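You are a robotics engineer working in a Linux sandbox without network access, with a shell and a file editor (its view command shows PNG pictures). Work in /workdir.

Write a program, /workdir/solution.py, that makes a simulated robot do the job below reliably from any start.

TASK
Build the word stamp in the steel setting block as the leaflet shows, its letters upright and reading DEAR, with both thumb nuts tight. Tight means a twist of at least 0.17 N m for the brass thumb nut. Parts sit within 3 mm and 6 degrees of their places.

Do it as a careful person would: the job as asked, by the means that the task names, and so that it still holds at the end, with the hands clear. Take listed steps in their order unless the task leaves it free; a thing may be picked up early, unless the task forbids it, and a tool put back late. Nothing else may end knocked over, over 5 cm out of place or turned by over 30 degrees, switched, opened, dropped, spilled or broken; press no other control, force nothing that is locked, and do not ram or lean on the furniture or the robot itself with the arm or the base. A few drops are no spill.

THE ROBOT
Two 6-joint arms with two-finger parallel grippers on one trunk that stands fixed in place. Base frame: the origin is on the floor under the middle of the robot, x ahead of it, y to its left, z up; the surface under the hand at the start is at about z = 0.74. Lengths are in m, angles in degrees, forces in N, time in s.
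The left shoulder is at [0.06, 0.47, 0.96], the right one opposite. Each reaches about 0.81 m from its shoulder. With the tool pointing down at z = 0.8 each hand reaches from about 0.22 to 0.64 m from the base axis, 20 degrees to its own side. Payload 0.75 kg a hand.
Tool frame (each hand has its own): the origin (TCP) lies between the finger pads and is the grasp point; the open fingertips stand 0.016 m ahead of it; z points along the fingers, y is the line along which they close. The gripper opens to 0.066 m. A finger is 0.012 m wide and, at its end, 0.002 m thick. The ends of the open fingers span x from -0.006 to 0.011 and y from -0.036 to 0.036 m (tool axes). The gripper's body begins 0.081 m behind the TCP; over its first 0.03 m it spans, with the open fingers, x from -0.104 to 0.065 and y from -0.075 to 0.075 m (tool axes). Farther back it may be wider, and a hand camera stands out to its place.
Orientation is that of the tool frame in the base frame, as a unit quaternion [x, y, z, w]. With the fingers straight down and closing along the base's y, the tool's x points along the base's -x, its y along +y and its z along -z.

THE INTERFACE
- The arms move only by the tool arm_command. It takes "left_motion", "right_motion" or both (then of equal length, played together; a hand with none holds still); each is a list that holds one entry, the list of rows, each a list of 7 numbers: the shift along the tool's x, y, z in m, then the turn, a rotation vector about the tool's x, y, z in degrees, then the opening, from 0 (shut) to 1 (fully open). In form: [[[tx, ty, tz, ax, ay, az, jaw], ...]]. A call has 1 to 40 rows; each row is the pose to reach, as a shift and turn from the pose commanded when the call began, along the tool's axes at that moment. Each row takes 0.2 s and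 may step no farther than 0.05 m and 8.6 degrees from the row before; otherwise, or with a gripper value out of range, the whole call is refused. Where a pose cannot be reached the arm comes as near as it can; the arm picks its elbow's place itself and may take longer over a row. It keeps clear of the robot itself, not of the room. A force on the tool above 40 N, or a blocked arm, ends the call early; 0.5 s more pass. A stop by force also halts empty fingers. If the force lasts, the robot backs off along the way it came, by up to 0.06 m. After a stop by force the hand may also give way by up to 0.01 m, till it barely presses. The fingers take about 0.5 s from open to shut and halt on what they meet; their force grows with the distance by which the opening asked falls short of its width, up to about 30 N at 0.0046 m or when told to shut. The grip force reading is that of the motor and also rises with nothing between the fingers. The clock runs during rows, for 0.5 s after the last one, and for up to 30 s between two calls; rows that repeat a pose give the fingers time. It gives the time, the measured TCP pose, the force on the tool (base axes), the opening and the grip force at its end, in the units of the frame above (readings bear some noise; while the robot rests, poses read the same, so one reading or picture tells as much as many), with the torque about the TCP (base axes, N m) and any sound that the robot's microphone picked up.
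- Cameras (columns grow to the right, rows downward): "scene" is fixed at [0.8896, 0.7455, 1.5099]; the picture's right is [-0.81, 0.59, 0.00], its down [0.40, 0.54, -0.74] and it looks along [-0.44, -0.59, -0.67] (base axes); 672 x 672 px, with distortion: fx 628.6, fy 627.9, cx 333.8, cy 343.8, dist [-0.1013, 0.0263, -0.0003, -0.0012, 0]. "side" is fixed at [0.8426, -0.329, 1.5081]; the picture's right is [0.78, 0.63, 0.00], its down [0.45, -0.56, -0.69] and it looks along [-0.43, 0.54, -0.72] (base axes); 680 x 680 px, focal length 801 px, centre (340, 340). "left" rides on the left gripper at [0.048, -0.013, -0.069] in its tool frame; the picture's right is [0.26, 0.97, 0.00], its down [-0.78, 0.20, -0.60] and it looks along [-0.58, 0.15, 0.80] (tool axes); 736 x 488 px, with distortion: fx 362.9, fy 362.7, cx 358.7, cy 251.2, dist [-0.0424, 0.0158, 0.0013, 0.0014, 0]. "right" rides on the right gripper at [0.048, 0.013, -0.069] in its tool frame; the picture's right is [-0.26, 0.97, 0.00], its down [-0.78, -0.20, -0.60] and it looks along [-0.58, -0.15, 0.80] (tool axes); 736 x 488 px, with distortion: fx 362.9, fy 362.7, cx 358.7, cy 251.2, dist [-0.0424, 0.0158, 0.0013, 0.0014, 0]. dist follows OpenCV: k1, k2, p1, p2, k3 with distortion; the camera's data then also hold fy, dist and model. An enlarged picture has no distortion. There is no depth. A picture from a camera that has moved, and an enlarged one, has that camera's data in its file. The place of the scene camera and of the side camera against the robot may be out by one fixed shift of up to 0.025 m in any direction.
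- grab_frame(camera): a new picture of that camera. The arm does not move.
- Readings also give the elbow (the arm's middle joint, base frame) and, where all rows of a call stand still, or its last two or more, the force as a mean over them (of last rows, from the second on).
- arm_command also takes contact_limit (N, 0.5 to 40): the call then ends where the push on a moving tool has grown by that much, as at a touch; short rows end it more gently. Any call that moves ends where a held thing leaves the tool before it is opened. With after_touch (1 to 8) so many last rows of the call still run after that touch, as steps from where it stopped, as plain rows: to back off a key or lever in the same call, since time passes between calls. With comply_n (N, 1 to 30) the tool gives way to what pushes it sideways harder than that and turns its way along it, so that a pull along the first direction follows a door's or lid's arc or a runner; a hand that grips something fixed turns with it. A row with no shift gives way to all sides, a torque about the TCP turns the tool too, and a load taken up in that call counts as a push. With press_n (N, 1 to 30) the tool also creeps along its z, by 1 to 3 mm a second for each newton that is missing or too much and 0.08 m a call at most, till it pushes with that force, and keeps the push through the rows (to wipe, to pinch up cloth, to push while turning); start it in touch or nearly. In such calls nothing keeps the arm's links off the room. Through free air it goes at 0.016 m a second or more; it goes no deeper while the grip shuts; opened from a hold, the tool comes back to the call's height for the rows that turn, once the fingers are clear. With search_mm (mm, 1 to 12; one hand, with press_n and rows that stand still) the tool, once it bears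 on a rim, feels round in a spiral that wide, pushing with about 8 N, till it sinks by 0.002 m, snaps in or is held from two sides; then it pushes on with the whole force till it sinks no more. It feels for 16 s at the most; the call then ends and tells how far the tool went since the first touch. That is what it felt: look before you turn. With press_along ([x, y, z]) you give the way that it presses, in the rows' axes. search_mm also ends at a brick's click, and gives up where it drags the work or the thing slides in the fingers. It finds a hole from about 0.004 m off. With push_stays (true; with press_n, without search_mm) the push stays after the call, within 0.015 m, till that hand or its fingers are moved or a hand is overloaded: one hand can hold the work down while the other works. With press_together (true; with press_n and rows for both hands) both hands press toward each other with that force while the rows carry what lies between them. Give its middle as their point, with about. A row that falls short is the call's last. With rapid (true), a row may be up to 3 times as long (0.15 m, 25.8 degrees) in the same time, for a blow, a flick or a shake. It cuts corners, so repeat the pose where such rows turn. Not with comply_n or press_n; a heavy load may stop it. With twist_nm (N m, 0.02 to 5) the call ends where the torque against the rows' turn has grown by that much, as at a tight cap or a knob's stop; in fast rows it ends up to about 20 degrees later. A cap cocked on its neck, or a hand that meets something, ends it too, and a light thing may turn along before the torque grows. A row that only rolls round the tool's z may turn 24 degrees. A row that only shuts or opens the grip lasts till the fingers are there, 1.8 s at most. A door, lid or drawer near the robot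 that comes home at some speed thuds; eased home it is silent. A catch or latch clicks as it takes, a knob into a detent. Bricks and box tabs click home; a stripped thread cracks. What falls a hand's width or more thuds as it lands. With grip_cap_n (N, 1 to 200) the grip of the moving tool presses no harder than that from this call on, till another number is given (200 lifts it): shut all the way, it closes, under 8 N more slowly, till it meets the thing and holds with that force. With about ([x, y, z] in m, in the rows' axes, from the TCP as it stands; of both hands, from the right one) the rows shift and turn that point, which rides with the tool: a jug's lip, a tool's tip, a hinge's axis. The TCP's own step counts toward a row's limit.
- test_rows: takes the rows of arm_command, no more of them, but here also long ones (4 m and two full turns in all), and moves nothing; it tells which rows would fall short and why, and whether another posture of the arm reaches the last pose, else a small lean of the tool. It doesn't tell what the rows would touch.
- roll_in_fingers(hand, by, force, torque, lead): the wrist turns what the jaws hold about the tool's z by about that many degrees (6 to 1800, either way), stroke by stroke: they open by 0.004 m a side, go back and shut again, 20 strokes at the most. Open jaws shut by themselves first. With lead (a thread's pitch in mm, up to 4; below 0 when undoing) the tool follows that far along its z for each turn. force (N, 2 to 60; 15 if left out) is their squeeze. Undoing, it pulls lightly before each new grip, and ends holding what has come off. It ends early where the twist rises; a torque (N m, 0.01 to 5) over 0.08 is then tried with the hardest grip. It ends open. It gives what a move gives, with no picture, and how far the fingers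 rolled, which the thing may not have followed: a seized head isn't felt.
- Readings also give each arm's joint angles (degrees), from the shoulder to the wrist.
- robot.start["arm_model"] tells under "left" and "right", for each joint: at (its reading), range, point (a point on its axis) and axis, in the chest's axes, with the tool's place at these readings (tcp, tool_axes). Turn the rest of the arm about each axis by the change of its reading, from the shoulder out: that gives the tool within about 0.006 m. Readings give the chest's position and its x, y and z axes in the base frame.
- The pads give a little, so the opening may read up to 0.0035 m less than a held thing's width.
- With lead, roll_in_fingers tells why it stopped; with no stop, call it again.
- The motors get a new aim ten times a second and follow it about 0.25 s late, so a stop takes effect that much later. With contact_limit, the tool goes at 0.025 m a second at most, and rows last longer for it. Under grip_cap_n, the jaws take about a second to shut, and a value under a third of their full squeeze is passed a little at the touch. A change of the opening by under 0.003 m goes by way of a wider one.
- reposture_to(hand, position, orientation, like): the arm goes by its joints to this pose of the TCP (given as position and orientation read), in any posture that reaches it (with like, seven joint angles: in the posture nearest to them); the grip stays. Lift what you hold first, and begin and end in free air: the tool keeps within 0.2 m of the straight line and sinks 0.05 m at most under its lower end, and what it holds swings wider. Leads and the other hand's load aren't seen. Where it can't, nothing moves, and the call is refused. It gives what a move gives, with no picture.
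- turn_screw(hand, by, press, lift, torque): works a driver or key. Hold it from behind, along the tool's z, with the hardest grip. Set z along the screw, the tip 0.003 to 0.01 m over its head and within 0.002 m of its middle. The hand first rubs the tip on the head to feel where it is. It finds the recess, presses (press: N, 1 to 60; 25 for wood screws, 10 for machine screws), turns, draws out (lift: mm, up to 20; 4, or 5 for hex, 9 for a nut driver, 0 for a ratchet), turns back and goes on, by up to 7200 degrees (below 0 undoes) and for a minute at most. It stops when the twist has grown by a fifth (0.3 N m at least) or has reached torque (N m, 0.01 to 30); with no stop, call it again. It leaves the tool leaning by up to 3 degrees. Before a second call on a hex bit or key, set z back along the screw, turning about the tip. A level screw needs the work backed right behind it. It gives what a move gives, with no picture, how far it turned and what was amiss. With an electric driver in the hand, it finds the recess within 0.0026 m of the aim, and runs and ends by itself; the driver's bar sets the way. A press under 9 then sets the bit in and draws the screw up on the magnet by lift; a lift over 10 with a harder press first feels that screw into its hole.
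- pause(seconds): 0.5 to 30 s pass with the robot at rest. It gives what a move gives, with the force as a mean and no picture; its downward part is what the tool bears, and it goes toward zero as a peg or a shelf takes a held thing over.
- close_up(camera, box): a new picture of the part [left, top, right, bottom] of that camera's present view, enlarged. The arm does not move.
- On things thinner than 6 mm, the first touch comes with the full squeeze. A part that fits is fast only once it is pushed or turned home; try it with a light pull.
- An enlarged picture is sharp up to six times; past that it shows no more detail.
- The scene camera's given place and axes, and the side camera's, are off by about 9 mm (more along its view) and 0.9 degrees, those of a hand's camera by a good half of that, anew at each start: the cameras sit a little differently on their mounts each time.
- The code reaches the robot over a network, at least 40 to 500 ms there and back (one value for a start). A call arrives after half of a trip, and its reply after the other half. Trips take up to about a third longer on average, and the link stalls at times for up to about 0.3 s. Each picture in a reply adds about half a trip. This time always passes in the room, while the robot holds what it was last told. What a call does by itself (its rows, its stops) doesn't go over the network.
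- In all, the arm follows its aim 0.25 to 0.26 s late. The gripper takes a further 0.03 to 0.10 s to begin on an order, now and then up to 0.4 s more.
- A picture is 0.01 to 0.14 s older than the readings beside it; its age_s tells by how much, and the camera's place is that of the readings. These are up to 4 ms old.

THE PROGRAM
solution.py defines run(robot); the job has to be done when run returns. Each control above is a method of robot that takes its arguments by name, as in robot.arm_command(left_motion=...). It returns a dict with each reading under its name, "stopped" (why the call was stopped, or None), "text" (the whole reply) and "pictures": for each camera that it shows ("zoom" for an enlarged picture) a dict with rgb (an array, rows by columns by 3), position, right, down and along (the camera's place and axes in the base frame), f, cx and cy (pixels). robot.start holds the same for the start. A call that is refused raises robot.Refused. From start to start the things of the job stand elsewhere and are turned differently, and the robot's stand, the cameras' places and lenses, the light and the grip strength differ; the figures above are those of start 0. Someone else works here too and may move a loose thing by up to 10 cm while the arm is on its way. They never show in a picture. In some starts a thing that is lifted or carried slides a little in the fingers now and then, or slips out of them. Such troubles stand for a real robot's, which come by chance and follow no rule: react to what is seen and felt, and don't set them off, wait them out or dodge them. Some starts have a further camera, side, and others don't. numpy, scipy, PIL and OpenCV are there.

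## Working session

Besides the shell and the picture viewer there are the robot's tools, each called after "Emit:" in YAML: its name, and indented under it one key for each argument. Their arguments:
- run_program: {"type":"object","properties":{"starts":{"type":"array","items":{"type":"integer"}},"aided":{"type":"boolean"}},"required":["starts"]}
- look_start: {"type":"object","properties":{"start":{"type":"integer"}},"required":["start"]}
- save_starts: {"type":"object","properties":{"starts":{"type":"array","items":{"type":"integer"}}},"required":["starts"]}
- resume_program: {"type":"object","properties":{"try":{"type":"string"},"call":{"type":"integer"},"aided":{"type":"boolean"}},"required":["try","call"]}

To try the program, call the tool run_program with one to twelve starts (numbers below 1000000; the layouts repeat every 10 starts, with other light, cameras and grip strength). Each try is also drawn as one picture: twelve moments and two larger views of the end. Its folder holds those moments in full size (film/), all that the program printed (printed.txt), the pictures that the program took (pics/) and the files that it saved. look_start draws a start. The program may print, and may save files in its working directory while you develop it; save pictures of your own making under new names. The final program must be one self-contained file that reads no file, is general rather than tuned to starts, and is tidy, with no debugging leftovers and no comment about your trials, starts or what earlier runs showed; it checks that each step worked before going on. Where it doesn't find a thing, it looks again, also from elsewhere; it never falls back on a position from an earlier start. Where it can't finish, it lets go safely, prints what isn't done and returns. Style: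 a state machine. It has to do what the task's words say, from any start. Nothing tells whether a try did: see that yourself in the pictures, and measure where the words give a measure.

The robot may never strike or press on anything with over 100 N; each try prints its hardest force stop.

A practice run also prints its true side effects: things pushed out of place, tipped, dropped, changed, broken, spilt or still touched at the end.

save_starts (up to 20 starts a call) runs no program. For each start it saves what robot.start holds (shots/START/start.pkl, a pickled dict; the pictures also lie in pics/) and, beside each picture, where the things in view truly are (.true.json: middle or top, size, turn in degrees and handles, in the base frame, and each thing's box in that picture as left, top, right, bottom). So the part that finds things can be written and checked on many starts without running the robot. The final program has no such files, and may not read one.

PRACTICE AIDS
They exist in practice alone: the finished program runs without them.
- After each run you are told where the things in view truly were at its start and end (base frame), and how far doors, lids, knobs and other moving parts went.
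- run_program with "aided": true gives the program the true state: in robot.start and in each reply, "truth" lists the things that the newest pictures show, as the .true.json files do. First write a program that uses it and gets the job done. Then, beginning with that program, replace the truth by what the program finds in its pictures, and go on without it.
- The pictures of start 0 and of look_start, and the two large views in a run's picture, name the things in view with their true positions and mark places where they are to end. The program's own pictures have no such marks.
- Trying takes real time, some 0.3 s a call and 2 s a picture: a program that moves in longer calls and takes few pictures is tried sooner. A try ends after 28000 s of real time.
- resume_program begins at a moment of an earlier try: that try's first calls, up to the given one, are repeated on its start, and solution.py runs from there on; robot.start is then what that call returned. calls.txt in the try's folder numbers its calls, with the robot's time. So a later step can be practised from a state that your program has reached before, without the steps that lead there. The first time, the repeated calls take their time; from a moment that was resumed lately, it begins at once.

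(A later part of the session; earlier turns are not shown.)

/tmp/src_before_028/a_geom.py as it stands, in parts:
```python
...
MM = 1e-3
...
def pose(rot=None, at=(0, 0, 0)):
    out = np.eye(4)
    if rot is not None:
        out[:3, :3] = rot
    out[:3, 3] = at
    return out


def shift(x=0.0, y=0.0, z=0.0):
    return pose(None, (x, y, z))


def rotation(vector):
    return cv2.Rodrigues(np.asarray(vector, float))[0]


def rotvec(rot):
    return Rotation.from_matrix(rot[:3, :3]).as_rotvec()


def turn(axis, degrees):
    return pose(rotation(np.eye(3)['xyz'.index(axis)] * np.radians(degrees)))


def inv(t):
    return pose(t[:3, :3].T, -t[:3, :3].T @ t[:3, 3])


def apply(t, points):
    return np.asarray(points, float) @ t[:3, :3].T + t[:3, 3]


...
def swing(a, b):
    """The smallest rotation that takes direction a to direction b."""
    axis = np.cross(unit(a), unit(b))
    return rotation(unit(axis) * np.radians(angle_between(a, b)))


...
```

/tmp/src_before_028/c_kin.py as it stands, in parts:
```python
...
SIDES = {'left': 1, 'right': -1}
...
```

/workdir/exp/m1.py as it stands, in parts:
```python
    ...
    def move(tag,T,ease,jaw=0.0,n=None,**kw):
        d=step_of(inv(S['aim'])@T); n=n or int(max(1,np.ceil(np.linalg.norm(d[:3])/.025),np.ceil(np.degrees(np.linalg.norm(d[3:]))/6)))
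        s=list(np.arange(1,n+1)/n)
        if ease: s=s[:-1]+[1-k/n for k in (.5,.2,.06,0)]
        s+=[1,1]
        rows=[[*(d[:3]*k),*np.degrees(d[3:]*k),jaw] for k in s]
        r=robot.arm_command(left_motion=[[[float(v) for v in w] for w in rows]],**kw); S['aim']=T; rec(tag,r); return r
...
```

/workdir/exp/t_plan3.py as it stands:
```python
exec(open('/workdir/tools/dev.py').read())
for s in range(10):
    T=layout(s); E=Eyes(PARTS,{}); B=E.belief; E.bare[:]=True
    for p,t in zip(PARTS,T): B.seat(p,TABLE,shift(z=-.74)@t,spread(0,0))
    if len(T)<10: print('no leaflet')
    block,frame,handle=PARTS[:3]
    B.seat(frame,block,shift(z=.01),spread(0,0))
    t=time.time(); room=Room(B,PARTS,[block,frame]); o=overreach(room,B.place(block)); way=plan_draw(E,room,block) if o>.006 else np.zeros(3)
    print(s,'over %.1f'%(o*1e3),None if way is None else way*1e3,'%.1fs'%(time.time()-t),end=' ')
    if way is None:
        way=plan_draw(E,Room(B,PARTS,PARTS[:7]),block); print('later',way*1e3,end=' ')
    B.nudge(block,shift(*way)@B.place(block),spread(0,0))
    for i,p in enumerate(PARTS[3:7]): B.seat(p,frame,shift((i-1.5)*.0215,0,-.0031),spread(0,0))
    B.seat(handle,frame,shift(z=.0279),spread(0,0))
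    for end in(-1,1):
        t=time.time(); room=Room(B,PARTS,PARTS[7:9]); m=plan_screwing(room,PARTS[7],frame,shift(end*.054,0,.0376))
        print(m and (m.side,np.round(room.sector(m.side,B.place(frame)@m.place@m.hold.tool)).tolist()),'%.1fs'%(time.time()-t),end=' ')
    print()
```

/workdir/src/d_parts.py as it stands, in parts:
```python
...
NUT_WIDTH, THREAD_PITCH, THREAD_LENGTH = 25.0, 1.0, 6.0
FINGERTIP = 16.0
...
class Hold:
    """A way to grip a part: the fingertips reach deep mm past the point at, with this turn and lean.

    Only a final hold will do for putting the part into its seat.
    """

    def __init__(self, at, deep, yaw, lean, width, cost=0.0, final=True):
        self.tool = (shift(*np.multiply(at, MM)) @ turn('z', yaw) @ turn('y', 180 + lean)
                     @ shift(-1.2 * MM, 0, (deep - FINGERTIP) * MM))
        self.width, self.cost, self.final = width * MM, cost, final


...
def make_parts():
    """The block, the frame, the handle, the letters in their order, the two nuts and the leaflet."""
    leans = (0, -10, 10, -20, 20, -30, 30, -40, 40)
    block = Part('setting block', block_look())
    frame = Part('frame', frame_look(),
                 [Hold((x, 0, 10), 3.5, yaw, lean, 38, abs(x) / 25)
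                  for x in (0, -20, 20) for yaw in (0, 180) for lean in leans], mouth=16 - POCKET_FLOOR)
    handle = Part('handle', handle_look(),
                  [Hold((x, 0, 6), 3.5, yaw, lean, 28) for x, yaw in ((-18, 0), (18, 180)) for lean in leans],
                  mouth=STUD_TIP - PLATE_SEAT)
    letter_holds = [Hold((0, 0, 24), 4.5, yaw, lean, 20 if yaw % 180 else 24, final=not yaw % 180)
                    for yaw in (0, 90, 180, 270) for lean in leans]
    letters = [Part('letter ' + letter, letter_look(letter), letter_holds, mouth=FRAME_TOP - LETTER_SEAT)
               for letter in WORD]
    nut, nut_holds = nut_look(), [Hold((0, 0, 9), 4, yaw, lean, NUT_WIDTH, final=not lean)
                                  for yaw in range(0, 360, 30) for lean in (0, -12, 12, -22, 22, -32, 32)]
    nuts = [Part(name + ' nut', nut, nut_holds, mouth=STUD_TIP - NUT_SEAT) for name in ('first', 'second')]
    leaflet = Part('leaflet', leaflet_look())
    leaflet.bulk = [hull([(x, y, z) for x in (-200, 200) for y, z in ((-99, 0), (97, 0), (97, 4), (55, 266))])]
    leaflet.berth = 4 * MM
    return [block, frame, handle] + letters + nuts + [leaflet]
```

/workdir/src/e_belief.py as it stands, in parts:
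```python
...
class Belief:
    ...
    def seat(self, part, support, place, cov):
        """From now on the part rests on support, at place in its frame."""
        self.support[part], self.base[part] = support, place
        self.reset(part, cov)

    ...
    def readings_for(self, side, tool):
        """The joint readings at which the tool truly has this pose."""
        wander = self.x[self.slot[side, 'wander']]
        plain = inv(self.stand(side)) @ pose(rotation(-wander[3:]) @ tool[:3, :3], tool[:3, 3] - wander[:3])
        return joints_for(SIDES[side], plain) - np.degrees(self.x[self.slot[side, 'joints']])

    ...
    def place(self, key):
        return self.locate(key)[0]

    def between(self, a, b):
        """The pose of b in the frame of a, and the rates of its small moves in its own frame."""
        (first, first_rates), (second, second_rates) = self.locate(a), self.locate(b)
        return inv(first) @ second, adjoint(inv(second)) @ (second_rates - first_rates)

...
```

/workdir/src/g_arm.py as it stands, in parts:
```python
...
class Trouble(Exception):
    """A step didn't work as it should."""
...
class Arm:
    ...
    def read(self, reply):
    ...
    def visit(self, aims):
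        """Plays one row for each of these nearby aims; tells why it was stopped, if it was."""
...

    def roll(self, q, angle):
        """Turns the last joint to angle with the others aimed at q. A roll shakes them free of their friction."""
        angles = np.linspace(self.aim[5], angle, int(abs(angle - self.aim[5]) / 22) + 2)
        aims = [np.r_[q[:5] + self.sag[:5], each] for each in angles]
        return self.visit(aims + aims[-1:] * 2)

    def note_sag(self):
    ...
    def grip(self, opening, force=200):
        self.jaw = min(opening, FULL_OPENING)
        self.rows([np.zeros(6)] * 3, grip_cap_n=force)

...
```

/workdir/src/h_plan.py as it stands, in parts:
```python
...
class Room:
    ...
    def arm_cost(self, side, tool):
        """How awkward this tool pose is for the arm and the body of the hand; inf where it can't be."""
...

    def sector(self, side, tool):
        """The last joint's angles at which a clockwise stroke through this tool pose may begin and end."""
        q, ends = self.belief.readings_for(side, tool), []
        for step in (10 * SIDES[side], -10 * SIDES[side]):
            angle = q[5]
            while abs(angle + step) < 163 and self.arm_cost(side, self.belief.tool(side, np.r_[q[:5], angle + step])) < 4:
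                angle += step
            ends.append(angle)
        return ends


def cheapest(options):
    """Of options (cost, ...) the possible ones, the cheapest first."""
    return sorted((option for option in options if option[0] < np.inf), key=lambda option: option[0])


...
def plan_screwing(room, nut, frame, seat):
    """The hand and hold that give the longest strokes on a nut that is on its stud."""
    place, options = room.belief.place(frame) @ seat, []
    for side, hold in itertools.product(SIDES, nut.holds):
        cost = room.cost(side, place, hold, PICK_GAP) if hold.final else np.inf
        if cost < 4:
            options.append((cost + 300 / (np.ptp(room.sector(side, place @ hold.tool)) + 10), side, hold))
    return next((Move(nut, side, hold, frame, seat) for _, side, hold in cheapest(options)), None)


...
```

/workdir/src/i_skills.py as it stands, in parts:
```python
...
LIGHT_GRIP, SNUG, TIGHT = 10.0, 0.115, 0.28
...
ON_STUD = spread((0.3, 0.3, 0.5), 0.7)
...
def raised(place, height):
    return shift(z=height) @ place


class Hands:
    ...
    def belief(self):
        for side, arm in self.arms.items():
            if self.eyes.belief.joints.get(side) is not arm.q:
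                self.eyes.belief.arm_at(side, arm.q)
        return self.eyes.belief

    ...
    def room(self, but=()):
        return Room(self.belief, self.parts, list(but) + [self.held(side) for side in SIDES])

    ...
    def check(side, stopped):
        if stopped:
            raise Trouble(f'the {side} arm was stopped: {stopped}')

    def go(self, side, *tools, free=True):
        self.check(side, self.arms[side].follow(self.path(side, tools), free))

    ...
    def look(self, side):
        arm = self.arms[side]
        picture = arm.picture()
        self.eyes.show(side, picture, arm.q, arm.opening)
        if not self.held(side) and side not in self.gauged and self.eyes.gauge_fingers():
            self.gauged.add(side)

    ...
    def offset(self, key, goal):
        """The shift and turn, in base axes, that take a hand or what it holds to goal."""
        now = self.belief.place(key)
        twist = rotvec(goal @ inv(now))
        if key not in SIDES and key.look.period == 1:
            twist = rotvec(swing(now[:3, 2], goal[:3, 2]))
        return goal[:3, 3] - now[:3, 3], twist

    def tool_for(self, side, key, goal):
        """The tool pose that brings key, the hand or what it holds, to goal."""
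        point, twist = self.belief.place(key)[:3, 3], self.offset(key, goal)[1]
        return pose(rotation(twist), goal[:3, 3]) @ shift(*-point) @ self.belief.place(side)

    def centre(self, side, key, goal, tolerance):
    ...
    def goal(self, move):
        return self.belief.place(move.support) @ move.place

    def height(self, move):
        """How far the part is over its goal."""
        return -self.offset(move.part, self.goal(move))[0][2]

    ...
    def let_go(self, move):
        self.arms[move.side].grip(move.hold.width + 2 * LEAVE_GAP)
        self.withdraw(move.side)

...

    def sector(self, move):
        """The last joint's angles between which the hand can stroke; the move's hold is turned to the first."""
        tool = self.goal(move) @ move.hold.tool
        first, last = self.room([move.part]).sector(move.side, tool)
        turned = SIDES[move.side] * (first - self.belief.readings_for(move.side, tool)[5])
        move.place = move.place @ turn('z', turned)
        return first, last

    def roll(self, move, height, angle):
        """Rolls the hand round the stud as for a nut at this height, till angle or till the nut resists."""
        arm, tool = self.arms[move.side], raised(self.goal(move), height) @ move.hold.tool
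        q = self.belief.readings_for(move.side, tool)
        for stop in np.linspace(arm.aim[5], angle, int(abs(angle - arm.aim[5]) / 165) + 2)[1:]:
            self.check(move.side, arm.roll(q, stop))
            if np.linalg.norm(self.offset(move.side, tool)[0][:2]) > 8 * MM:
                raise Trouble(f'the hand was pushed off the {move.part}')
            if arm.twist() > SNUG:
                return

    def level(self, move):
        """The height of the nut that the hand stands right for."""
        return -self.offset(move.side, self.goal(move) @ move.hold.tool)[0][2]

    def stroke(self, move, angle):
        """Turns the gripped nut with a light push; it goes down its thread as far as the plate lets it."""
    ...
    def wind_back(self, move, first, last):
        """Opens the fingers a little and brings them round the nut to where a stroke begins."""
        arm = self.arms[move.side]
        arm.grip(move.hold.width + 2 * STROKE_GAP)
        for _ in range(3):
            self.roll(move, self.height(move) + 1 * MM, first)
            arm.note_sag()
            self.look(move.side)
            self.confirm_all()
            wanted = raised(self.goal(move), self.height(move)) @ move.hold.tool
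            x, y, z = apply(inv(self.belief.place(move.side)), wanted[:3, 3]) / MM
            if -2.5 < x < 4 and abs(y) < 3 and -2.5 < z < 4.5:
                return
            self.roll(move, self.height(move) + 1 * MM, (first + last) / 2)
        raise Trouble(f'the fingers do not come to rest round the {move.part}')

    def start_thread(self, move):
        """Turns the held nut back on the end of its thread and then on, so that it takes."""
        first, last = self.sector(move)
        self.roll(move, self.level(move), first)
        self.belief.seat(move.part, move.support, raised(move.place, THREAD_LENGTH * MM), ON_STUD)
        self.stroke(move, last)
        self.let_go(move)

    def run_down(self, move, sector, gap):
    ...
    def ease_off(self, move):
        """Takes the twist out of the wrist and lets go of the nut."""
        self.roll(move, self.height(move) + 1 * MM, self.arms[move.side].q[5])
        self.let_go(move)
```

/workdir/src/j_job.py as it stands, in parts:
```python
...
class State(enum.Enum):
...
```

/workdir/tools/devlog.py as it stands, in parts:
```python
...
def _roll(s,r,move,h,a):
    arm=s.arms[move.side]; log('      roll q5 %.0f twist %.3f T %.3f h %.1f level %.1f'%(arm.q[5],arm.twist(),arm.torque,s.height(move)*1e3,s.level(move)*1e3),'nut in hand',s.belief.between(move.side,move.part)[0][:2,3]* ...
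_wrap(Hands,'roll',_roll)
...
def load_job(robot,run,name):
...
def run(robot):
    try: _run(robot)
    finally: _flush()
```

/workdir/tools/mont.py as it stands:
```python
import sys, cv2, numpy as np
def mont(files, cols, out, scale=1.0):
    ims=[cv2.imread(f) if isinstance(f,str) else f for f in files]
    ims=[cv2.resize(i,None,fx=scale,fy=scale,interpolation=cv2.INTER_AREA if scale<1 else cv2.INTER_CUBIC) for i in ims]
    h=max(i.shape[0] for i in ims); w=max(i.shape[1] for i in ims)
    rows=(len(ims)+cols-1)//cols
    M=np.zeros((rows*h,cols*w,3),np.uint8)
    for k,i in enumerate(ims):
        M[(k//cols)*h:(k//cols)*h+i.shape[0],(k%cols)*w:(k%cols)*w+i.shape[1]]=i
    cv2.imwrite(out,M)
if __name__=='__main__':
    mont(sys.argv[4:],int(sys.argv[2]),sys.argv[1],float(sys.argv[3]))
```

```bash
cd /workdir && python - <<'E'
import re
def sub(f,a,b,n=1):
    s=open(f).read(); assert s.count(a)>=1,(f,a); open(f,'w').write(s.replace(a,b) if n==0 else s.replace(a,b,n))
f='src/i_skills.py'
sub(f,'''        now = self.belief.place(key)
        twist = rotvec(goal @ inv(now))
        if key not in SIDES and key.look.period == 1:
            twist = rotvec(swing(now[:3, 2], goal[:3, 2]))
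        return goal[:3, 3] - now[:3, 3], twist
''','''        now = self.belief.place(key)
        return goal[:3, 3] - now[:3, 3], rotvec(goal @ inv(now))
''')
sub(f,'''        point, twist = self.belief.place(key)[:3, 3], self.offset(key, goal)[1]
        return pose(rotation(twist), goal[:3, 3]) @ shift(*-point) @ self.belief.place(side)
''','''        return goal @ self.belief.between(key, side)[0]
''')
s=open(f).read()
a=s.index('    def sector(self, move):'); b=s.index('    def level(self, move):')
s=s[:a]+'''    def sector(self, move):
        return self.room([move.part]).sector(move.side, self.goal(move), move.hold)

    def astray(self, move):
        """How far (mm) the nut lies from its place between the fingers, along the tool's axes."""
        return (self.belief.between(move.side, move.part)[0] - inv(move.hold.tool))[:3, 3] / MM

    def roll(self, move, height, angle):
        """Rolls the hand round the stud as for a nut at this height, till angle or till the nut resists."""
        arm, nut = self.arms[move.side], raised(self.goal(move), height)
        for stop in np.linspace(arm.aim[5], angle, int(abs(angle - arm.aim[5]) / 165) + 2)[1:]:
            angles = np.linspace(arm.aim[5], stop, int(abs(stop - arm.aim[5]) / 22) + 2)
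            tools = rolled(self.belief, move.side, nut, move.hold, angles)
            self.check(move.side, arm.roll([self.belief.readings_for(move.side, tool) for tool in tools]))
            if np.linalg.norm(self.astray(move)[:2]) > 8:
                raise Trouble(f'the hand was pushed off the {move.part}')
            if arm.twist() > SNUG:
                return

'''+s[b:]
open(f,'w').write(s)
sub(f,'''            wanted = raised(self.goal(move), self.height(move)) @ move.hold.tool
            x, y, z = apply(inv(self.belief.place(move.side)), wanted[:3, 3]) / MM
            if -2.5 < x < 4 and abs(y) < 3 and -2.5 < z < 4.5:
''','''            x, y, z = self.astray(move)
            if -2.5 < x < 4 and abs(y) < 3 and -2.5 < z < 4.5:
''')
sub(f,'''        """Turns the held nut back on the end of its thread and then on, so that it takes."""
        first, last = self.sector(move)
        self.roll(move, self.level(move), first)
        self.belief.seat(move.part, move.support, raised(move.place, THREAD_LENGTH * MM), ON_STUD)
        self.stroke(move, last)
        self.let_go(move)
''','''        """Turns the held nut lightly on the end of its thread, so that it takes, and lets go."""
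        self.belief.seat(move.part, move.support, raised(move.place, THREAD_LENGTH * MM), ON_STUD)
        self.arms[move.side].grip(0, LIGHT_GRIP)
        self.stroke(move, self.sector(move)[1])
        self.ease_off(move)
''')
f='src/g_arm.py'
sub(f,'''    def roll(self, q, angle):
        """Turns the last joint to angle with the others aimed at q. A roll shakes them free of their friction."""
        angles = np.linspace(self.aim[5], angle, int(abs(angle - self.aim[5]) / 22) + 2)
        aims = [np.r_[q[:5] + self.sag[:5], each] for each in angles]
        return self.visit(aims + aims[-1:] * 2)
''','''    def roll(self, path):
        """Plays a path that mainly turns the last joint, which shakes the others free of their friction."""
        aims = [q + np.r_[self.sag[:5], 0] for q in path]
        return self.visit(aims + aims[-1:] * 2)
''')
f='src/h_plan.py'
s=open(f).read()
a=s.index('    def sector(self, side, tool):'); b=s.index('def cheapest(options):')
s=s[:a]+'''    def sector(self, side, nut, hold):
        """The last joint's angles at which a clockwise stroke through this hold on a nut may begin and end."""
        middle, ends = self.belief.readings_for(side, nut @ hold.tool)[5], []
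        for way in (SIDES[side], -SIDES[side]):
            angles = np.arange(middle, 163 * way, 10 * way)
            tools = rolled(self.belief, side, nut, hold, angles[1:])
            ends.append(middle + 10 * way * len(list(itertools.takewhile(lambda tool: self.arm_cost(side, tool) < 4, tools))))
        return ends


def rolled(belief, side, nut, hold, angles):
    """The tool poses of a hold on a nut that is turned till the last joint reads these angles."""
    middle = belief.readings_for(side, nut @ hold.tool)[5]
    return [nut @ turn('z', SIDES[side] * (angle - middle)) @ hold.tool for angle in angles]


'''+s[b:]
s=s.replace("np.ptp(room.sector(side, place @ hold.tool))","np.ptp(room.sector(side, place, hold))")
open(f,'w').write(s)
f='src/d_parts.py'
sub(f,'''    Only a final hold will do for putting the part into its seat.
    """

    def __init__(self, at, deep, yaw, lean, width, cost=0.0, final=True):
        self.tool = (shift(*np.multiply(at, MM)) @ turn('z', yaw) @ turn('y', 180 + lean)
                     @ shift(-1.2 * MM, 0, (deep - FINGERTIP) * MM))
''','''    That point lies aside mm along the tool's x, where the pads are. Only a final hold will do for
    putting the part into its seat.
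    """

    def __init__(self, at, deep, yaw, lean, width, cost=0.0, final=True, aside=1.2):
        self.tool = (shift(*np.multiply(at, MM)) @ turn('z', yaw) @ turn('y', 180 + lean)
                     @ shift(-aside * MM, 0, (deep - FINGERTIP) * MM))
''')
sub(f,"NUT_WIDTH, final=not lean)","NUT_WIDTH, final=not lean, aside=3)")
E
grep -n "swing" src/*.py
sed -i 's/room.sector(m.side,B.place(frame)@m.place@m.hold.tool)/room.sector(m.side,B.place(frame)@m.place,m.hold)/' exp/t_plan3.py && python exp/t_plan3.py
sed -i "s/'nut in hand',s.belief.between(move.side,move.part)\[0\]\[:2,3\]\*1e3)/'astray',s.astray(move))/" tools/devlog.py
cat > exp/x_scr.py <<'E'
TIGHT=.5
def _run(robot):
    job,d=load_job(robot,'024_start30','s319_SCREW')
    H=job.hands; move=job.move
    H.belief.seat(move.part, move.support, raised(move.place, THREAD_LENGTH * MM), ON_STUD)
    H.let_go(move)
    job.run(State.VERIFY)
E
python tools/build.py z tools/devlog.py exp/x_scr.py
```

```text
src/a_geom.py:65:def swing(a, b):
0 over -4.6 [0. 0. 0.] 0.0s ('left', [-16.0, -156.0]) 0.4s ('left', [153.0, -157.0]) 1.3s 
1 over -17.4 [0. 0. 0.] 0.0s ('left', [154.0, -156.0]) 1.3s ('left', [163.0, -167.0]) 1.2s 
2 over 28.2 [-15.    25.98   0.  ] 0.3s ('left', [155.0, -155.0]) 1.3s ('left', [153.0, -167.0]) 1.4s 
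no leaflet
3 over 32.9 [-17.    29.44   0.  ] 0.3s ('left', [2.0, -158.0]) 0.6s ('left', [161.0, -159.0]) 1.4s 
no leaflet
4 over 33.6 [-20.7   26.97   0.  ] 0.5s ('left', [159.0, -161.0]) 1.3s ('left', [17.0, -163.0]) 0.7s 
no leaflet
5 over -41.9 [0. 0. 0.] 0.0s ('left', [162.0, -158.0]) 1.5s ('left', [162.0, -168.0]) 1.5s 
no leaflet
6 over 28.6 [-15.    25.98   0.  ] 0.4s ('left', [155.0, -155.0]) 1.3s ('left', [10.0, -160.0]) 0.6s 
7 over 17.1 [-9.   15.59  0.  ] 0.4s ('right', [-156.0, 154.0]) 1.4s ('left', [-4.0, -154.0]) 0.6s 
8 over -85.4 [0. 0. 0.] 0.0s ('left', [163.0, -157.0]) 1.4s ('left', [165.0, -155.0]) 1.4s 
9 over -59.2 [0. 0. 0.] 0.0s ('left', [162.0, -158.0]) 1.6s ('left', [162.0, -168.0]) 1.6s 
2152 lines
```

Emit:
resume_program:
  try: "024_start30"
  call: 319

```text
start 30: the program ran to its end; ended at 1495 s after 323 calls; force stops 0; side effects: none; picture: runs/032_start30/film.png
truly, at the start (base frame, m): steel setting block middle [0.481, 0.105, 0.748], turned -102.0 degrees; letter frame middle [0.368, 0.099, 0.765], turned 87.0 degrees; letter block middle [0.478, 0.227, 0.756], turned -171.0 degrees; letter block middle [0.331, -0.166, 0.756], turned -86.0 degrees; letter block middle [0.314, 0.216, 0.756], turned 6.0 degrees; letter block middle [0.297, -0.02, 0.756], turned -150.0 degrees; red stamp handle middle [0.493, -0.062, 0.768], turned 17.0 degrees; brass thumb nut middle [0.442, -0.136, 0.747], turned -88.0 degrees; brass thumb nut middle [0.289, 0.085, 0.747], turned -176.0 degrees; teal cipher disc middle [0.39, -0.205, 0.746], turned 12.0 degrees; white end cap middle [0.315, -0.215, 0.75], turned 90.0 degrees; yellow cipher disc middle [0.47, -0.205, 0.746], turned 137.0 degrees; pencil middle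 [0.621, -0.04, 0.827], turned 91.0 degrees; colored pencil middle [0.621, -0.031, 0.826], turned 90.0 degrees; colored pencil middle [0.621, -0.023, 0.827], turned 89.0 degrees; red cipher disc middle [0.39, -0.285, 0.746], turned -176.0 degrees
truly, at the end (base frame, m): steel setting block middle [0.48, 0.106, 0.748], turned -101.0 degrees; letter frame middle [0.477, 0.107, 0.778], turned 77.0 degrees; letter block middle [0.482, 0.139, 0.767], turned -103.0 degrees; letter block middle [0.477, 0.118, 0.767], turned -103.0 degrees; letter block middle [0.473, 0.097, 0.767], turned -103.0 degrees; letter block middle [0.468, 0.076, 0.767], turned -102.0 degrees; red stamp handle middle [0.486, 0.106, 0.81], turned 77.0 degrees; brass thumb nut middle [0.472, 0.053, 0.804], turned 92.0 degrees; brass thumb nut middle [0.495, 0.158, 0.8], turned -102.0 degrees; steel knurled nut middle [0.312, -0.29, 0.747], turned 90.0 degrees; stamp leaflet middle [0.39, 0.479, 0.873], turned -90.0 degrees; maple bridge middle [0.33, -0.405, 0.745], turned -87.0 degrees; white end cap middle [0.315, -0.215, 0.75], turned 90.0 degrees; red cipher disc middle [0.39, -0.285, 0.746], turned -176.0 degrees; green iron foot middle [0.435, -0.405, 0.81], turned -90.0 degrees; teal cipher disc middle [0.39, -0.205, 0.746], turned 12.0 degrees
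truly, parts that move: ink pad lid turns from 0 (shut) to 178 (open) degrees: 178 at the start, 178 to 178 on the way, 178 at the end
The first nut is put in place.
The first nut is run down.
pick: the fingers closed to 0.1 mm on the second nut
pick: the second nut is not where it was
pick: the second nut is not where it was
pick: the second nut is not where it was
pick: the second nut is not where it was
pick: the second nut is not where it was
pick: the second nut is not where it was
pick: the second nut is not where it was
pick: the second nut is not where it was
pick: the second nut is not where it was
pick: the second nut is not where it was
Not done: the second nut is not put in place.
Not done: the second nut is not made snug.
Not done: the first nut is not tightened.
Not done: the second nut is not tightened.
```

```bash
cd /workdir && cat tools/brief.py && wc -l runs/032_start30/log.txt && grep -v "^   #" runs/032_start30/log.txt | cut -c1-200 | head -150
```

```text
"""brief.py run [from] [to]: condensed log"""
import sys,re
L=open(sys.argv[1]+'/log.txt').read().split('\n'); a=int(sys.argv[2]) if len(sys.argv)>2 else 0; b=int(sys.argv[3]) if len(sys.argv)>3 else 10**9
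n=0; last=''; out=[]
def sq(s): return re.sub(r'\s+',' ',s).replace('[ ','[').replace(' ]',']').strip()
for l in L:
    m=re.match(r'\s+#(\d+) t(\d+) (\w) (\w+) xyz (\[.*?\]) F (\[.*?\]) w (\S+) g (\S+) ?(.*)',l)
    if m: n=int(m[1])
    if not a<=n<=b: continue
    if m:
        F=[float(v) for v in m[6][1:-1].split()]
        out.append('#%s%s F%.0f w%s %s'%(m[1],m[3],F[2],m[7],m[9][:70]))
    elif ' off ' in l:
        v=[float(x) for x in re.findall(r'-?\d+\.\d*',l)]
        t=' (%.1f %.1f %.1f|%.1f)'%(v[0],v[1],v[2],v[5])
        if out and not out[-1].endswith(t): out[-1]+=t
    elif 'trim' in l: out[-1]+=' T'
    elif 'centred' in l: out[-1]+=' C'+sq(l)[7:]
    else: out.append('\n'+sq(l)+'\n' if l.startswith('==') or '!!' in l else '\n'+sq(l))
print(re.sub(r'\n\s*;?\s*\n','\n','; '.join(out)).replace('; \n','\n'))
772 runs/032_start30/log.txt
  look v320 left
== VERIFY first nut at 323 cpu 1
  look v324 left
     sight setting block ok 0.99/0.30 moved [ 0.57  0.55 -0.63  0.28 -0.04  0.46]
      -> setting block on table [483.5  107.31  -0.01   0.03  -0.05  78.26] chi 18
     sight frame NO 0.90/0.13 moved [ 0.5  -0.01  0.1  -0.05  0.26  0.35]
     sight first nut ok 0.86/1.00 moved [ 1.86 -0.78 -1.44 -1.12 -0.87 -0.03]
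      -> first nut on frame [54.66 -0.08 43.68 -0.3  -0.04  0.  ] chi 15
      sits first nut True frame [54.66 -0.08 43.68 -0.3  -0.04  0.  ]
>> The first nut is put in place.
== CHOOSE first nut at 324 cpu 2
  move first nut left hold [ 0.  3. 21. 90.  0.] -> frame [54.   0.  37.6  0.   0.   0. ]
== SCREW first nut at 324 cpu 2
  look v327 left
     sight setting block ok 0.86/0.47 moved [-0.68  0.54  0.19 -0.41  0.19  0.26]
      surprise setting block 32
      -> setting block on table [482.66 106.9   -0.    -0.1   -0.09  78.55] chi 10
     sight frame NO 0.96/0.17 moved [ 0.56 -0.02  0.35  2.57  0.9  -0.01]
     sight first nut ok 0.83/1.00 moved [ 0.97  0.02  0.1   1.29  0.96 -0.01]
      -> first nut on frame [54.43  0.07 43.79  0.33  0.44 -0.  ] chi 7
  look v329 left
     sight setting block ok 0.96/0.43 moved [-0.94  0.43  0.21 -0.44  0.14  0.03]
      surprise setting block 37
      -> setting block on table [482.03 106.55   0.02  -0.26  -0.12  78.63] chi 8
     sight frame NO 0.94/0.19 moved [ 1.04 -0.63  0.07  0.13  0.22 -0.03]
     sight first nut ok 0.90/1.00 moved [ 0.7   0.1  -0.11  0.55 -0.72  0.  ]
      -> first nut on frame [54.52  0.1  43.78  0.49  0.15 -0.  ] chi 5
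      off left [-2.06  0.81 -7.44] [0.22 0.16 0.05]
      off left [-2.06  0.81 -7.44] [0.22 0.16 0.05]
      off left [-2.66  1.21 -6.73] [0.23 0.27 0.05]
      off left [-2.34  0.87 -3.53] [0.22 0.15 0.06]
      off left [-2.34  0.77 -3.33] [0.22 0.15 0.06]
      off left [-1.75  0.32 -0.14] [-0.03 -0.05  0.06]
      sector [ -14.71 -154.71]
      roll q5 -15 twist -0.055 T -0.048 h 6.2 level 9.2 astray [-0.62 -0.6   2.96]
  look v337 left
      wound h 6.32 handle frame [ 0.51  0.04 29.15 -0.38  0.38  0.03] block [482.19 106.87  78.69]
      roll q5 -154 twist 0.041 T 0.057 h 6.3 level 4.7 astray [-3.42  0.29 -1.65]
      roll q5 -15 twist 0.017 T 0.017 h 5.9 level 10.1 astray [0.47 0.83 4.16]
  look v342 left
      wound h 5.93 handle frame [ 0.52  0.02 29.14 -0.34  0.38  0.04] block [482.24 106.91  78.72]
      roll q5 -154 twist 0.048 T 0.031 h 5.9 level 6.0 astray [-3.31 -0.04  0.04]
      roll q5 -15 twist -0.027 T -0.024 h 5.5 level 7.8 astray [0.27 0.67 2.31]
  look v347 left
      wound h 5.76 handle frame [ 0.53  0.01 29.08 -0.34  0.4   0.04] block [482.28 106.96  78.73]
      roll q5 -154 twist 0.037 T 0.068 h 5.8 level 3.9 astray [-2.75  0.23 -1.83]
      roll q5 -15 twist -0.012 T 0.002 h 5.4 level 6.9 astray [ 0.05 -0.35  1.56]
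  look v352 left
      wound h 5.54 handle frame [ 0.55 -0.   29.05 -0.33  0.41  0.04] block [482.33 107.07  78.74]
      roll q5 -154 twist 0.066 T 0.022 h 5.5 level 0.4 astray [-1.72  0.13 -5.09]
      roll q5 -15 twist -0.011 T -0.034 h 5.1 level 5.2 astray [-0.14  1.88  0.07]
  look v357 left
      roll q5 -85 twist 0.001 T -0.030 h 5.0 level 3.7 astray [-0.76 -1.52 -1.26]
      roll q5 -15 twist 0.012 T -0.010 h 5.0 level 7.0 astray [0.96 0.3  2.04]
  look v360 left
      wound h 4.98 handle frame [ 0.56 -0.01 29.08 -0.29  0.39  0.05] block [482.4  107.17  78.76]
      roll q5 -154 twist 0.054 T 0.022 h 5.0 level 1.0 astray [-1.73  0.64 -3.97]
      roll q5 -15 twist -0.003 T -0.022 h 4.6 level 6.0 astray [0.8  0.35 1.49]
  look v365 left
      wound h 4.72 handle frame [ 0.57 -0.02 29.08 -0.27  0.4   0.05] block [482.41 107.19  78.77]
      roll q5 -154 twist 0.062 T 0.003 h 4.7 level 0.0 astray [-2.07  0.31 -4.7 ]
      roll q5 -15 twist -0.004 T -0.013 h 4.3 level 5.8 astray [1.15 0.48 1.55]
  look v370 left
      wound h 4.45 handle frame [ 0.56 -0.02 29.09 -0.26  0.41  0.05] block [482.41 107.19  78.77]
      roll q5 -154 twist 0.044 T 0.019 h 4.4 level -1.4 astray [-1.06  0.15 -5.81]
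      roll q5 -15 twist 0.014 T -0.014 h 4.1 level 4.1 astray [-0.64  0.45  0.12]
  look v375 left
      wound h 4.18 handle frame [ 0.56 -0.01 29.1  -0.24  0.42  0.06] block [482.4  107.21  78.78]
      roll q5 -154 twist 0.068 T 0.021 h 4.2 level -0.8 astray [-2.42  0.02 -4.96]
      roll q5 -15 twist 0.009 T -0.019 h 3.8 level 5.9 astray [0.26 0.75 2.19]
  look v380 left
      wound h 3.74 handle frame [ 0.56 -0.02 29.1  -0.24  0.4   0.06] block [482.39 107.21  78.78]
      roll q5 -154 twist 0.051 T 0.046 h 3.7 level 1.9 astray [-2.53 -0.15 -1.84]
      roll q5 -15 twist 0.007 T 0.007 h 3.4 level 4.1 astray [ 0.47 -0.51  0.86]
  look v385 left
      wound h 3.51 handle frame [ 0.56 -0.02 29.1  -0.23  0.39  0.06] block [482.4  107.22  78.79]
      roll q5 -154 twist 0.032 T 0.026 h 3.5 level -2.4 astray [-1.96  0.14 -5.89]
      roll q5 -15 twist 0.002 T 0.006 h 3.1 level 4.4 astray [0.53 0.25 1.36]
  look v390 left
      wound h 2.96 handle frame [ 0.56 -0.02 29.09 -0.24  0.38  0.06] block [482.41 107.24  78.79]
      roll q5 -155 twist 0.019 T 0.036 h 3.0 level -1.4 astray [-1.47  0.64 -4.36]
      roll q5 -15 twist -0.012 T 0.001 h 2.6 level 3.9 astray [-0.24 -0.16  1.42]
  look v395 left
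      wound h 2.67 handle frame [ 0.56 -0.02 29.11 -0.22  0.39  0.07] block [482.41 107.25  78.8 ]
      roll q5 -154 twist 0.063 T 0.026 h 2.7 level -3.3 astray [-1.09  0.36 -5.94]
      roll q5 -15 twist 0.002 T 0.057 h 2.3 level 3.0 astray [0.64 0.1  0.81]
  look v400 left
     sight first nut NO 0.28/1.00 moved [ 0.35 -0.09  0.13  0.01  0.05 -0.01]
      wound h 2.28 handle frame [ 0.56 -0.02 29.11 -0.21  0.38  0.07] block [482.4  107.26  78.81]
      roll q5 -154 twist 0.068 T 0.077 h 2.3 level -0.3 astray [-4.64 -0.21 -2.53]
      roll q5 -15 twist -0.019 T 0.009 h 1.9 level 3.0 astray [-0.12  0.63  1.18]
  look v405 left
     sight first nut NO 0.26/1.00 moved [ 0.13 -0.15  0.4   0.01  0.01 -0.01]
      wound h 1.89 handle frame [ 0.56 -0.02 29.11 -0.21  0.38  0.07] block [482.4  107.27  78.81]
      roll q5 -154 twist 0.072 T 0.027 h 1.9 level -0.4 astray [-4.76  0.11 -2.23]
      roll q5 -15 twist -0.025 T -0.003 h 1.5 level 2.4 astray [0.59 0.97 1.01]
  look v410 left
     sight first nut NO 0.37/1.00 moved [ 0.57  0.23 -0.66 -0.11  0.21  0.  ]
      wound h 1.51 handle frame [ 0.56 -0.02 29.11 -0.21  0.38  0.07] block [482.4  107.28  78.82]
      roll q5 -15 twist -0.000 T -0.022 h 1.5 level 2.3 astray [0.72 0.85 0.88]
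>> The first nut is run down.
== CHOOSE first nut at 414 cpu 22
  move second nut right hold [ 3.  0. 21.  0.  0.] -> table [320. -20.   0.   0.   0.   0.]
== PICK second nut at 414 cpu 23
  look v417 right
     sight second nut NO 0.21/1.00 moved [ -0.47 -24.15   0.02  -0.01  -0.01  -0.  ]
      surprise second nut 7106
     find second nut True 0.21/1.00 table [ 525.97 -152.26   -0.      0.      0.      0.  ]
== CHOOSE second nut at 417 cpu 24
  move second nut right hold [ -5.43   0.    20.11 180.    12.  ] -> table [320. -20.   0.   0.   0.   0.]
== PICK second nut at 417 cpu 26
  look v420 right
     sight second nut ok 0.76/0.90 moved [1.13 0.21 0.07 0.03 0.05 0.  ]
      -> second nut on table [ 526.69 -152.15   -0.01    0.      0.      0.01] chi 2
  look v422 right
     sight second nut ok 0.79/1.00 moved [ 0.39  0.07  0.24 -0.01  0.1   0.01]
      -> second nut on table [ 526.86 -152.16   -0.01    0.01    0.01    0.02] chi 1
      off right [ 0.18  0.39 -6.29] [ 0.15 -0.2   0.08]
      trim [ 0.03 -0.79 -0.04]
      off right [-3.72 -2.4  -7.03] [-0.64  0.83 -0.04]
      trim [ 0.11  0.61 -0.06]
      off right [-1.63 -2.18 -5.93] [-0.19  0.37  0.02]
      trim [-0.3   0.16  0.12]
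      off right [-3.36 -1.32 -6.15] [0.03 0.82 0.03]
      trim [ 0.36  0.41 -0.24]
      off right [-2.7  -1.99 -5.87] [-0.32  0.71  0.1 ]
      off right [-1.06 -1.37 -4.64] [-0.11  0.26  0.25]
      off right [-0.96 -1.38 -4.44] [-0.12  0.26  0.24]
      off right [ 0.12 -0.79 -1.56] [0.07 0.14 0.47]
      off right [ 0.13 -0.79 -1.36] [0.06 0.14 0.47]
      off right [ 0.34 -0.7  -0.66] [0.06 0.13 0.47]
== SET_DOWN second nut at 433 cpu 28
  look v435 right
     sight second nut ok 0.89/0.75 moved [-0.99 -0.04 -0.58 -0.15  2.75  0.  ]
      -> second nut on right [  0.74   0.07  21.45 178.57   0.01  21.45] chi 5
      off second nut [-0.22  1.45 -3.15] [ 0.34 -0.07  0.19]
      off second nut [ 0.01  0.76 -1.87] [0.22 0.04 0.17]
      off second nut [ 0.11  0.61 -0.8 ] [0.21 0.15 0.16]
      off second nut [-0.32 -0.18 -0.29] [0.   0.14 0.01]
== CHOOSE second nut at 442 cpu 29
  move second nut left hold [ 3.  0. 21.  0.  0.] -> frame [-54.    0.   37.6   0.    0.   90. ]
== PICK second nut at 442 cpu 30
  look v446 left
     sight second nut ok 0.85/1.00 moved [ 0.38 -0.16  0.16  0.03 -0.03  0.  ]
      -> second nut on table [320.67 -19.91   0.     0.    -0.01  -0.01] chi 1
  look v448 left
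     sight second nut ok 0.83/1.00 moved [ 0.04 -0.23 -0.13 -0.01 -0.03 -0.  ]
      -> second nut on table [320.67 -19.99   0.     0.    -0.01  -0.01] chi 1
      off left [-0.65 -1.16 -6.72] [-0.08  0.08  0.02]
      trim [ 0.36 -0.87 -0.15]
```

```bash
cd /workdir && python tools/brief.py runs/032_start30 448 560 | cut -c1-900
```

```text
#449l F2 w36.9  (-0.7 -1.2 -6.7|0.0) T; #450l F1 w36.9  (0.5 0.8 -2.1|0.2); #451l F1 w36.9  (1.2 0.3 -2.1|0.0); #452l F1 w36.9  (1.2 0.4 -1.8|0.0); #453l F1 w36.9  (1.4 -0.9 1.1|-0.1); #454l F2 w23.5 
== INSERT second nut at 454 cpu 33
; #455l F-0 w23.5 ; #456l F-0 w23.5 
look v457 left
sight second nut ok 0.92/0.68 moved [1.39 0.64 -1.52 1.35 -1.77 -0.]
-> second nut on left [0.47 0.42 20.5 -0.03 178.76 -1.19] chi 6
sight handle NO 0.44/0.76 moved [-0.07 -1.02 -0.16 -0.1 -0.2 0.51]
sight first nut NO 0.26/0.69 moved [-0.81 -2.36 -1.58 -0.04 0.13 -0.17]
sight setting block ok 0.89/0.28 moved [0.76 0.63 -0.28 -0.05 0.01 -0.13]
-> setting block on table [482.2 107.42 -0.02 0.71 0.13 78.83] chi 5
sight frame ok 0.76/0.21 moved [0.08 -2.53 -0.14 3.19 5.35 0.71]
surprise frame 368
-> frame on setting block [0.02 -2.06 9.47 3.15 5.17 0.79] chi 8; #458l F-0 w23.5 ; #459l F-0 w23.5 
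look v460 left
sight second nut ok 0.97/0.68 moved [-0.04 -0.05 -0.16 -0.46 0.36 -0.]
-> second nut on left [0.52 0.42 20.56 -0.04 178.91 -0.98] chi 1
sight handle NO 0.40/0.68 moved [-0.55 0.8 -2.14 -1.31 -0.36 -0.06]
sight first nut NO 0.40/0.26 moved [-0.24 3.6 -2.8 -7. -0.01 -0.02] (4.2 -1.9 -9.1|-0.0) T; #461l F-0 w23.5  (-7.6 3.5 -5.2|-0.3) T; #462l F-1 w23.5  (-2.6 2.6 -6.1|-0.1) T; #463l F-0 w23.5  (-0.4 0.2 -4.5|-0.2) T; #464l F0 w23.5  (-0.8 0.8 -16.5|-0.3); #465l F-0 w23.5  (-0.4 0.8 -16.8|-0.3); #466l F-0 w23.5  (-0.1 1.0 -14.8|-0.3); #467l F-0 w23.5  (0.2 1.2 -16.6|-0.3); #468l F0 w23.5  (-0.3 1.6 -16.4|-0.3); #469l F-0 w23.5  (-0.1 1.1 -14.6|-0.3); #470l F1 w23.5  (-0.2 1.1 -14.3|-0.3); #471l F-0 w23.5  (0.7 0.2 -11.6|-0.1); #472l F1 w23.5  (0.7 0.2 -11.2|-0.1); #473l F8 w23.5  (-0.4 0.7 -11.0|-0.3); #474l F6 w23.5 stopped in row 5 (left hand): it sank and bears again, or is held from
inserted True 5.7; #475l F2 w23.9 
sector [-8.54 -158.54]; #476l F-0 w23.9 
roll q5 -158 twist 0.061 T 0.012 h 6.0 level 7.4 astray [1.24 -2.79 1.2]; #477l F-2 w23.9 
roll q5 -158 twist 0.007 T 0.008 h 5.9 level 7.6 astray [2.22 -3.03 1.32]; #478l F-1 w30.5 ; #479l F-2 w30.5 ; #480l F-2 w66.0 ; #481l F0 w66.0 
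== VERIFY second nut at 481 cpu 36
look v482 left
sight setting block ok 0.69/0.33 moved [1.13 0.13 -0.38 -0.03 0.08 0.09]
-> setting block on table [482.22 107.46 -0.03 0.69 0.12 78.83] chi 6
sight frame NO 0.95/0.12 moved [2.23 -0.06 0.05 -0.08 1.86 0.72]
sight second nut ok 0.73/1.00 moved [2.64 4.25 1.08 -2.01 0.35 -0.05]
surprise second nut 96
-> second nut on frame [-58.07 2.06 44.61 -0.69 -2.03 89.99] chi 11
sits second nut False frame [-58.07 2.06 44.61 -0.69 -2.03 89.99]
== CHOOSE second nut at 482 cpu 37
move second nut left hold [1.5 -2.6 21. -60. 0.] -> frame [-54. 0. 37.6 0. 0. 135.]
== PICK second nut at 482 cpu 38
; #483l F-1 w66.0 ; #484l F-0 w66.0 
look v485 left
sight handle NO 0.41/0.37 moved [-0.08 0.66 -0.97 -0.61 0.1 -0.26]
sight setting block ok 0.66/0.36 moved [0.71 -0.41 -0.03 0.03 0.02 -0.84]
surprise setting block 23
-> setting block on table [482.78 108.08 -0.03 0.69 0.13 77.99] chi 0
sight frame NO 0.75/0.13 moved [-0.63 0.62 -0.52 -0.37 -2.42 0.77]
sight second nut ok 0.81/1.00 moved [0.97 0.89 0.36 -0.13 -5.91 0.12]
-> second nut on frame [-58.41 3.19 44.31 2.36 -4.47 89.31] chi 19; #486l F1 w36.8 
look v487 left
sight setting block ok 0.59/0.33 moved [0.54 0.42 0.03 0.11 -0.03 1.63]
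surprise setting block 69
-> setting block on table [482.53 108.32 -0.02 0.79 0.12 79.62] chi 2
sight frame NO 0.75/0.14 moved [-0.88 -0.42 -0.5 0.94 -3.53 -1.01]
sight second nut ok 0.85/1.00 moved [1.89 -0.46 -0.75 -4.21 -6.31 -0.08]
surprise second nut 48
-> second nut on frame [-57.95 5.09 43.92 3.89 -12.48 88.78] chi 8; #488l F2 w36.5  (23.7 -15.7 -1.2|0.3); #489l F3 w36.5  (24.4 -15.6 -0.7|0.4); #490l F2 w0.1 
!! TROUBLE the fingers closed to 0.1 mm on the second nut
>> pick: the fingers closed to 0.1 mm on the second nut
== RECOVER second nut at 490 cpu 42
; #491l F0 w11.9 ; #492l F-2 w11.9 ; #493l F-2 w65.8 
== SURVEY second nut at 493 cpu 42
; #494l F0 w65.8 
look v495 left
sight frame NO 0.41/0.34 moved [0.45 -0.24 1.16 -0.25 -0.21 -0.01]
sight handle NO 0.34/0.72 moved [-0.03 0.33 -0.25 -1.41 -0.23 -0.09]
surprise first nut 21
find second nut False
find second nut False
find second nut False
find second nut False; #496l F-0 w65.8 ; #497r F-1 w66.0 
look v498 right
sight handle NO 0.43/0.84 moved [0.25 0.63 0.41 -1.75 0.71 0.2]
sight first nut NO 0.44/0.32 moved [-0.04 -0.01 0.84 -0.15 -0.23 -0.03]
find second nut False
find second nut False
find second nut False
find second nut False; #499r F1 w66.0 ; #500l F-1 w65.8 
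look v501 left
sight handle NO 0.31/0.69 moved [0. -0.15 0.29 0.2 -0.34 -0.14]
sight first nut NO 0.32/0.66 moved [0.16 0.55 -0.86 -0.91 0.3 0.05]
find second nut False
find second nut True 0.39/0.64 table [489.57 18.18 13.65 -3.38 4.64 -0.]
== CHOOSE second nut at 501 cpu 48
move second nut left hold [-2.71 4.7 20.11 120. 12.] -> table [320. 0. 0. 0. 0. 30.]
== PICK second nut at 501 cpu 49
; #502l F1 w65.8 ; #503l F-0 w65.8 
look v504 left
sight handle NO 0.39/0.52 moved [-0.25 0.3 -0.08 -1.62 0.22 -0.2]
sight second nut NO 0.38/0.90 moved [3.65 15.56 6.31 3.39 -0.32 -1.29]
find second nut False
!! TROUBLE the second nut is not where it was
>> pick: the second nut is not where it was
== RECOVER second nut at 504 cpu 51
; #505l F1 w65.8 ; #506l F-2 w65.8 ; #507l F-2 w65.8 
== SURVEY second nut at 507 cpu 51
; #508l F-1 w65.8 
look v509 left
sight handle NO 0.48/0.51 moved [-0.13 -0.24 0.1 0.85 0.26 0.15]
find second nut False
find second nut False
find second nut False
find second nut False; #510l F1 w65.8 ; #511r F-1 w66.0 
look v512 right
sight handle NO 0.29/0.87 moved [0.18 0.95 0.38 -2.84 0.35 0.02]
find second nut False
find second nut False
find second nut False
find second nut False; #513r F1 w66.0 ; #514l F-1 w65.8 
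look v515 left
sight handle NO 0.42/0.73 moved [-0.05 -0.16 0.78 -0.25 -0.77 -0.24]
sight first nut NO 0.12/0.87 moved [0.22 1.13 -1.09 -2.12 0.36 0.06]
find second nut True 0.44/0.57 table [491.34 17.61 0. 0. -0. -0.]
== CHOOSE second nut at 515 cpu 58
move second nut left hold [-2.71 4.7 20.11 120. 12.] -> table [320. 0. 0. 0. 0. 30.]
== PICK second nut at 515 cpu 59
; #516l F1 w65.8 ; #517l F1 w65.8 
look v518 left
sight handle NO 0.35/0.50 moved [0.85 0.47 0.41 -2.65 0.35 -0.08]
find second nut False
!! TROUBLE the second nut is not where it was
>> pick: the second nut is not where it was
== RECOVER second nut at 518 cpu 61
; #519l F1 w65.8 ; #520l F-2 w65.8 ; #521l F-3 w65.8 
== SURVEY second nut at 521 cpu 61
; #522l F-1 w65.8 
look v523 left
sight handle NO 0.44/0.51 moved [0.23 -0.04 0.57 -0.07 0.52 0.12]
find second nut False
find second nut False
find second nut False
find second nut False; #524l F2 w65.8 ; #525r F-1 w66.0 
look v526 right
sight frame NO 0.39/0.30 moved [-0.1 0.19 -0.71 -0.26 -0.12 -0.16]
sight handle NO 0.34/0.87 moved [0.14 1.09 0.63 -3.74 0.23 0.06]
find second nut False
find second nut False
find second nut False
find second nut False; #527r F1 w66.0 ; #528l F-1 w65.8 
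look v529 left
sight handle NO 0.33/0.73 moved [-0.03 -0.2 0.87 -0.09 -0.71 -0.23]
sight first nut NO 0.07/0.87 moved [-0.5 -1.65 2.6 2.76 -0.91 -0.12]
find second nut True 0.50/0.50 table [491.21 17.41 0. 0. -0. -0.]
== CHOOSE second nut at 529 cpu 68
move second nut left hold [-2.71 4.7 20.11 120. 12.] -> table [320. 0. 0. 0. 0. 30.]
== PICK second nut at 529 cpu 69
; #530l F1 w65.8 ; #531l F0 w65.8 
look v532 left
sight handle NO 0.30/0.47 moved [0.81 0.42 1.65 -2.16 0.33 -0.]
find second nut False
!! TROUBLE the second nut is not where it was
>> pick: the second nut is not where it was
== RECOVER second nut at 532 cpu 71
; #533l F0 w65.8 ; #534l F-3 w65.8 ; #535l F-2 w65.8 
== SURVEY second nut at 535 cpu 71
; #536l F-1 w65.8 
look v537 left
sight handle NO 0.40/0.48 moved [0.14 -0.06 0.62 -0.04 0.47 0.12]
find second nut False
find second nut False
find second nut False
find second nut False; #538l F1 w65.8 ; #539r F-2 w66.0 
look v540 right
sight handle NO 0.29/0.86 moved [0.02 0.7 -0.69 -1.83 0.08 0.05]
find second nut False
find second nut False
find second nut False
find second nut False; #541r F1 w66.0 ; #542l F-1 w65.8 
look v543 left
sight handle NO 0.38/0.73 moved [-0.02 -0.31 0.79 0.81 -0.47 -0.25]
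sight first nut NO 0.11/0.87 moved [-0.45 -1.79 2.64 3.06 -0.88 -0.12]
find second nut True 0.62/0.46 table [491.18 17.05 0. 0. -0. -0.]
== CHOOSE second nut at 543 cpu 79
move second nut left hold [-2.71 4.7 20.11 120. 12.] -> table [320. 0. 0. 0. 0. 30.]
== PICK second nut at 543 cpu 80
; #544l F0 w65.8 ; #545l F1 w65.8 
look v546 left
sight handle NO 0.35/0.48 moved [1.22 0.62 0.89 -3.26 0.46 -0.01]
find second nut False
!! TROUBLE the second nut is not where it was
>> pick: the second nut is not where it was
== RECOVER second nut at 546 cpu 81
; #547l F0 w65.8 ; #548l F-2 w65.8 ; #549l F-3 w65.8 
== SURVEY second nut at 549 cpu 82
; #550l F-2 w65.8 
look v551 left
sight handle NO 0.36/0.51 moved [-0.12 -0.14 0.47 0.14 0.23 0.16]
find second nut False
find second nut False
find second nut False
find second nut False; #552l F1 w65.8 ; #553r F-1 w66.0 
look v554 right
sight frame NO 0.39/0.30 moved [-0.07 0.08 -0.57 -0.39 -0.12 -0.15]
sight handle NO 0.32/0.86 moved [0.14 0.54 -0.15 -1.34 0.32 0.08]
find second nut False
find second nut False
find second nut False
find second nut False; #555r F2 w66.0 ; #556l F-1 w65.8 
look v557 left
sight handle NO 0.36/0.73 moved [0.01 -0.24 0.79 0.1 -0.73 -0.22]
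sight first nut NO 0.23/0.87 moved [-0.29 -2.14 2.92 3.78 -0.8 -0.11]
find second nut True 0.73/0.54 table [490.88 17.78 0. 0. -0. -0.]
== CHOOSE second nut at 557 cpu 89
move second nut left hold [-2.71 4.7 20.11 120. 12.] -> table [320. 0. 0. 0. 0. 30.]
== PICK second nut at 557 cpu 90
; #558l F-0 w65.8 ; #559l F0 w65.8 
look v560 left
sight handle NO 0.35/0.49 moved [0.7 0.42 0.41 -2.65 0.29 0.03]
sight second nut NO 0.57/0.36 moved [0.76 17.65 -0.01 -0.01 0.03 -0.]
find second nut False
!! TROUBLE the second nut is not where it was
>> pick: the second nut is not where it was
== RECOVER second nut at 560 cpu 92
```

```bash
cd /workdir && R=runs/032_start30; python tools/mont.py /tmp/m.png 2 1 $R/v395.jpg $R/v410.jpg $R/v457.jpg $R/v460.jpg $R/v482.jpg $R/v487.jpg
```

```text
(no output)
```

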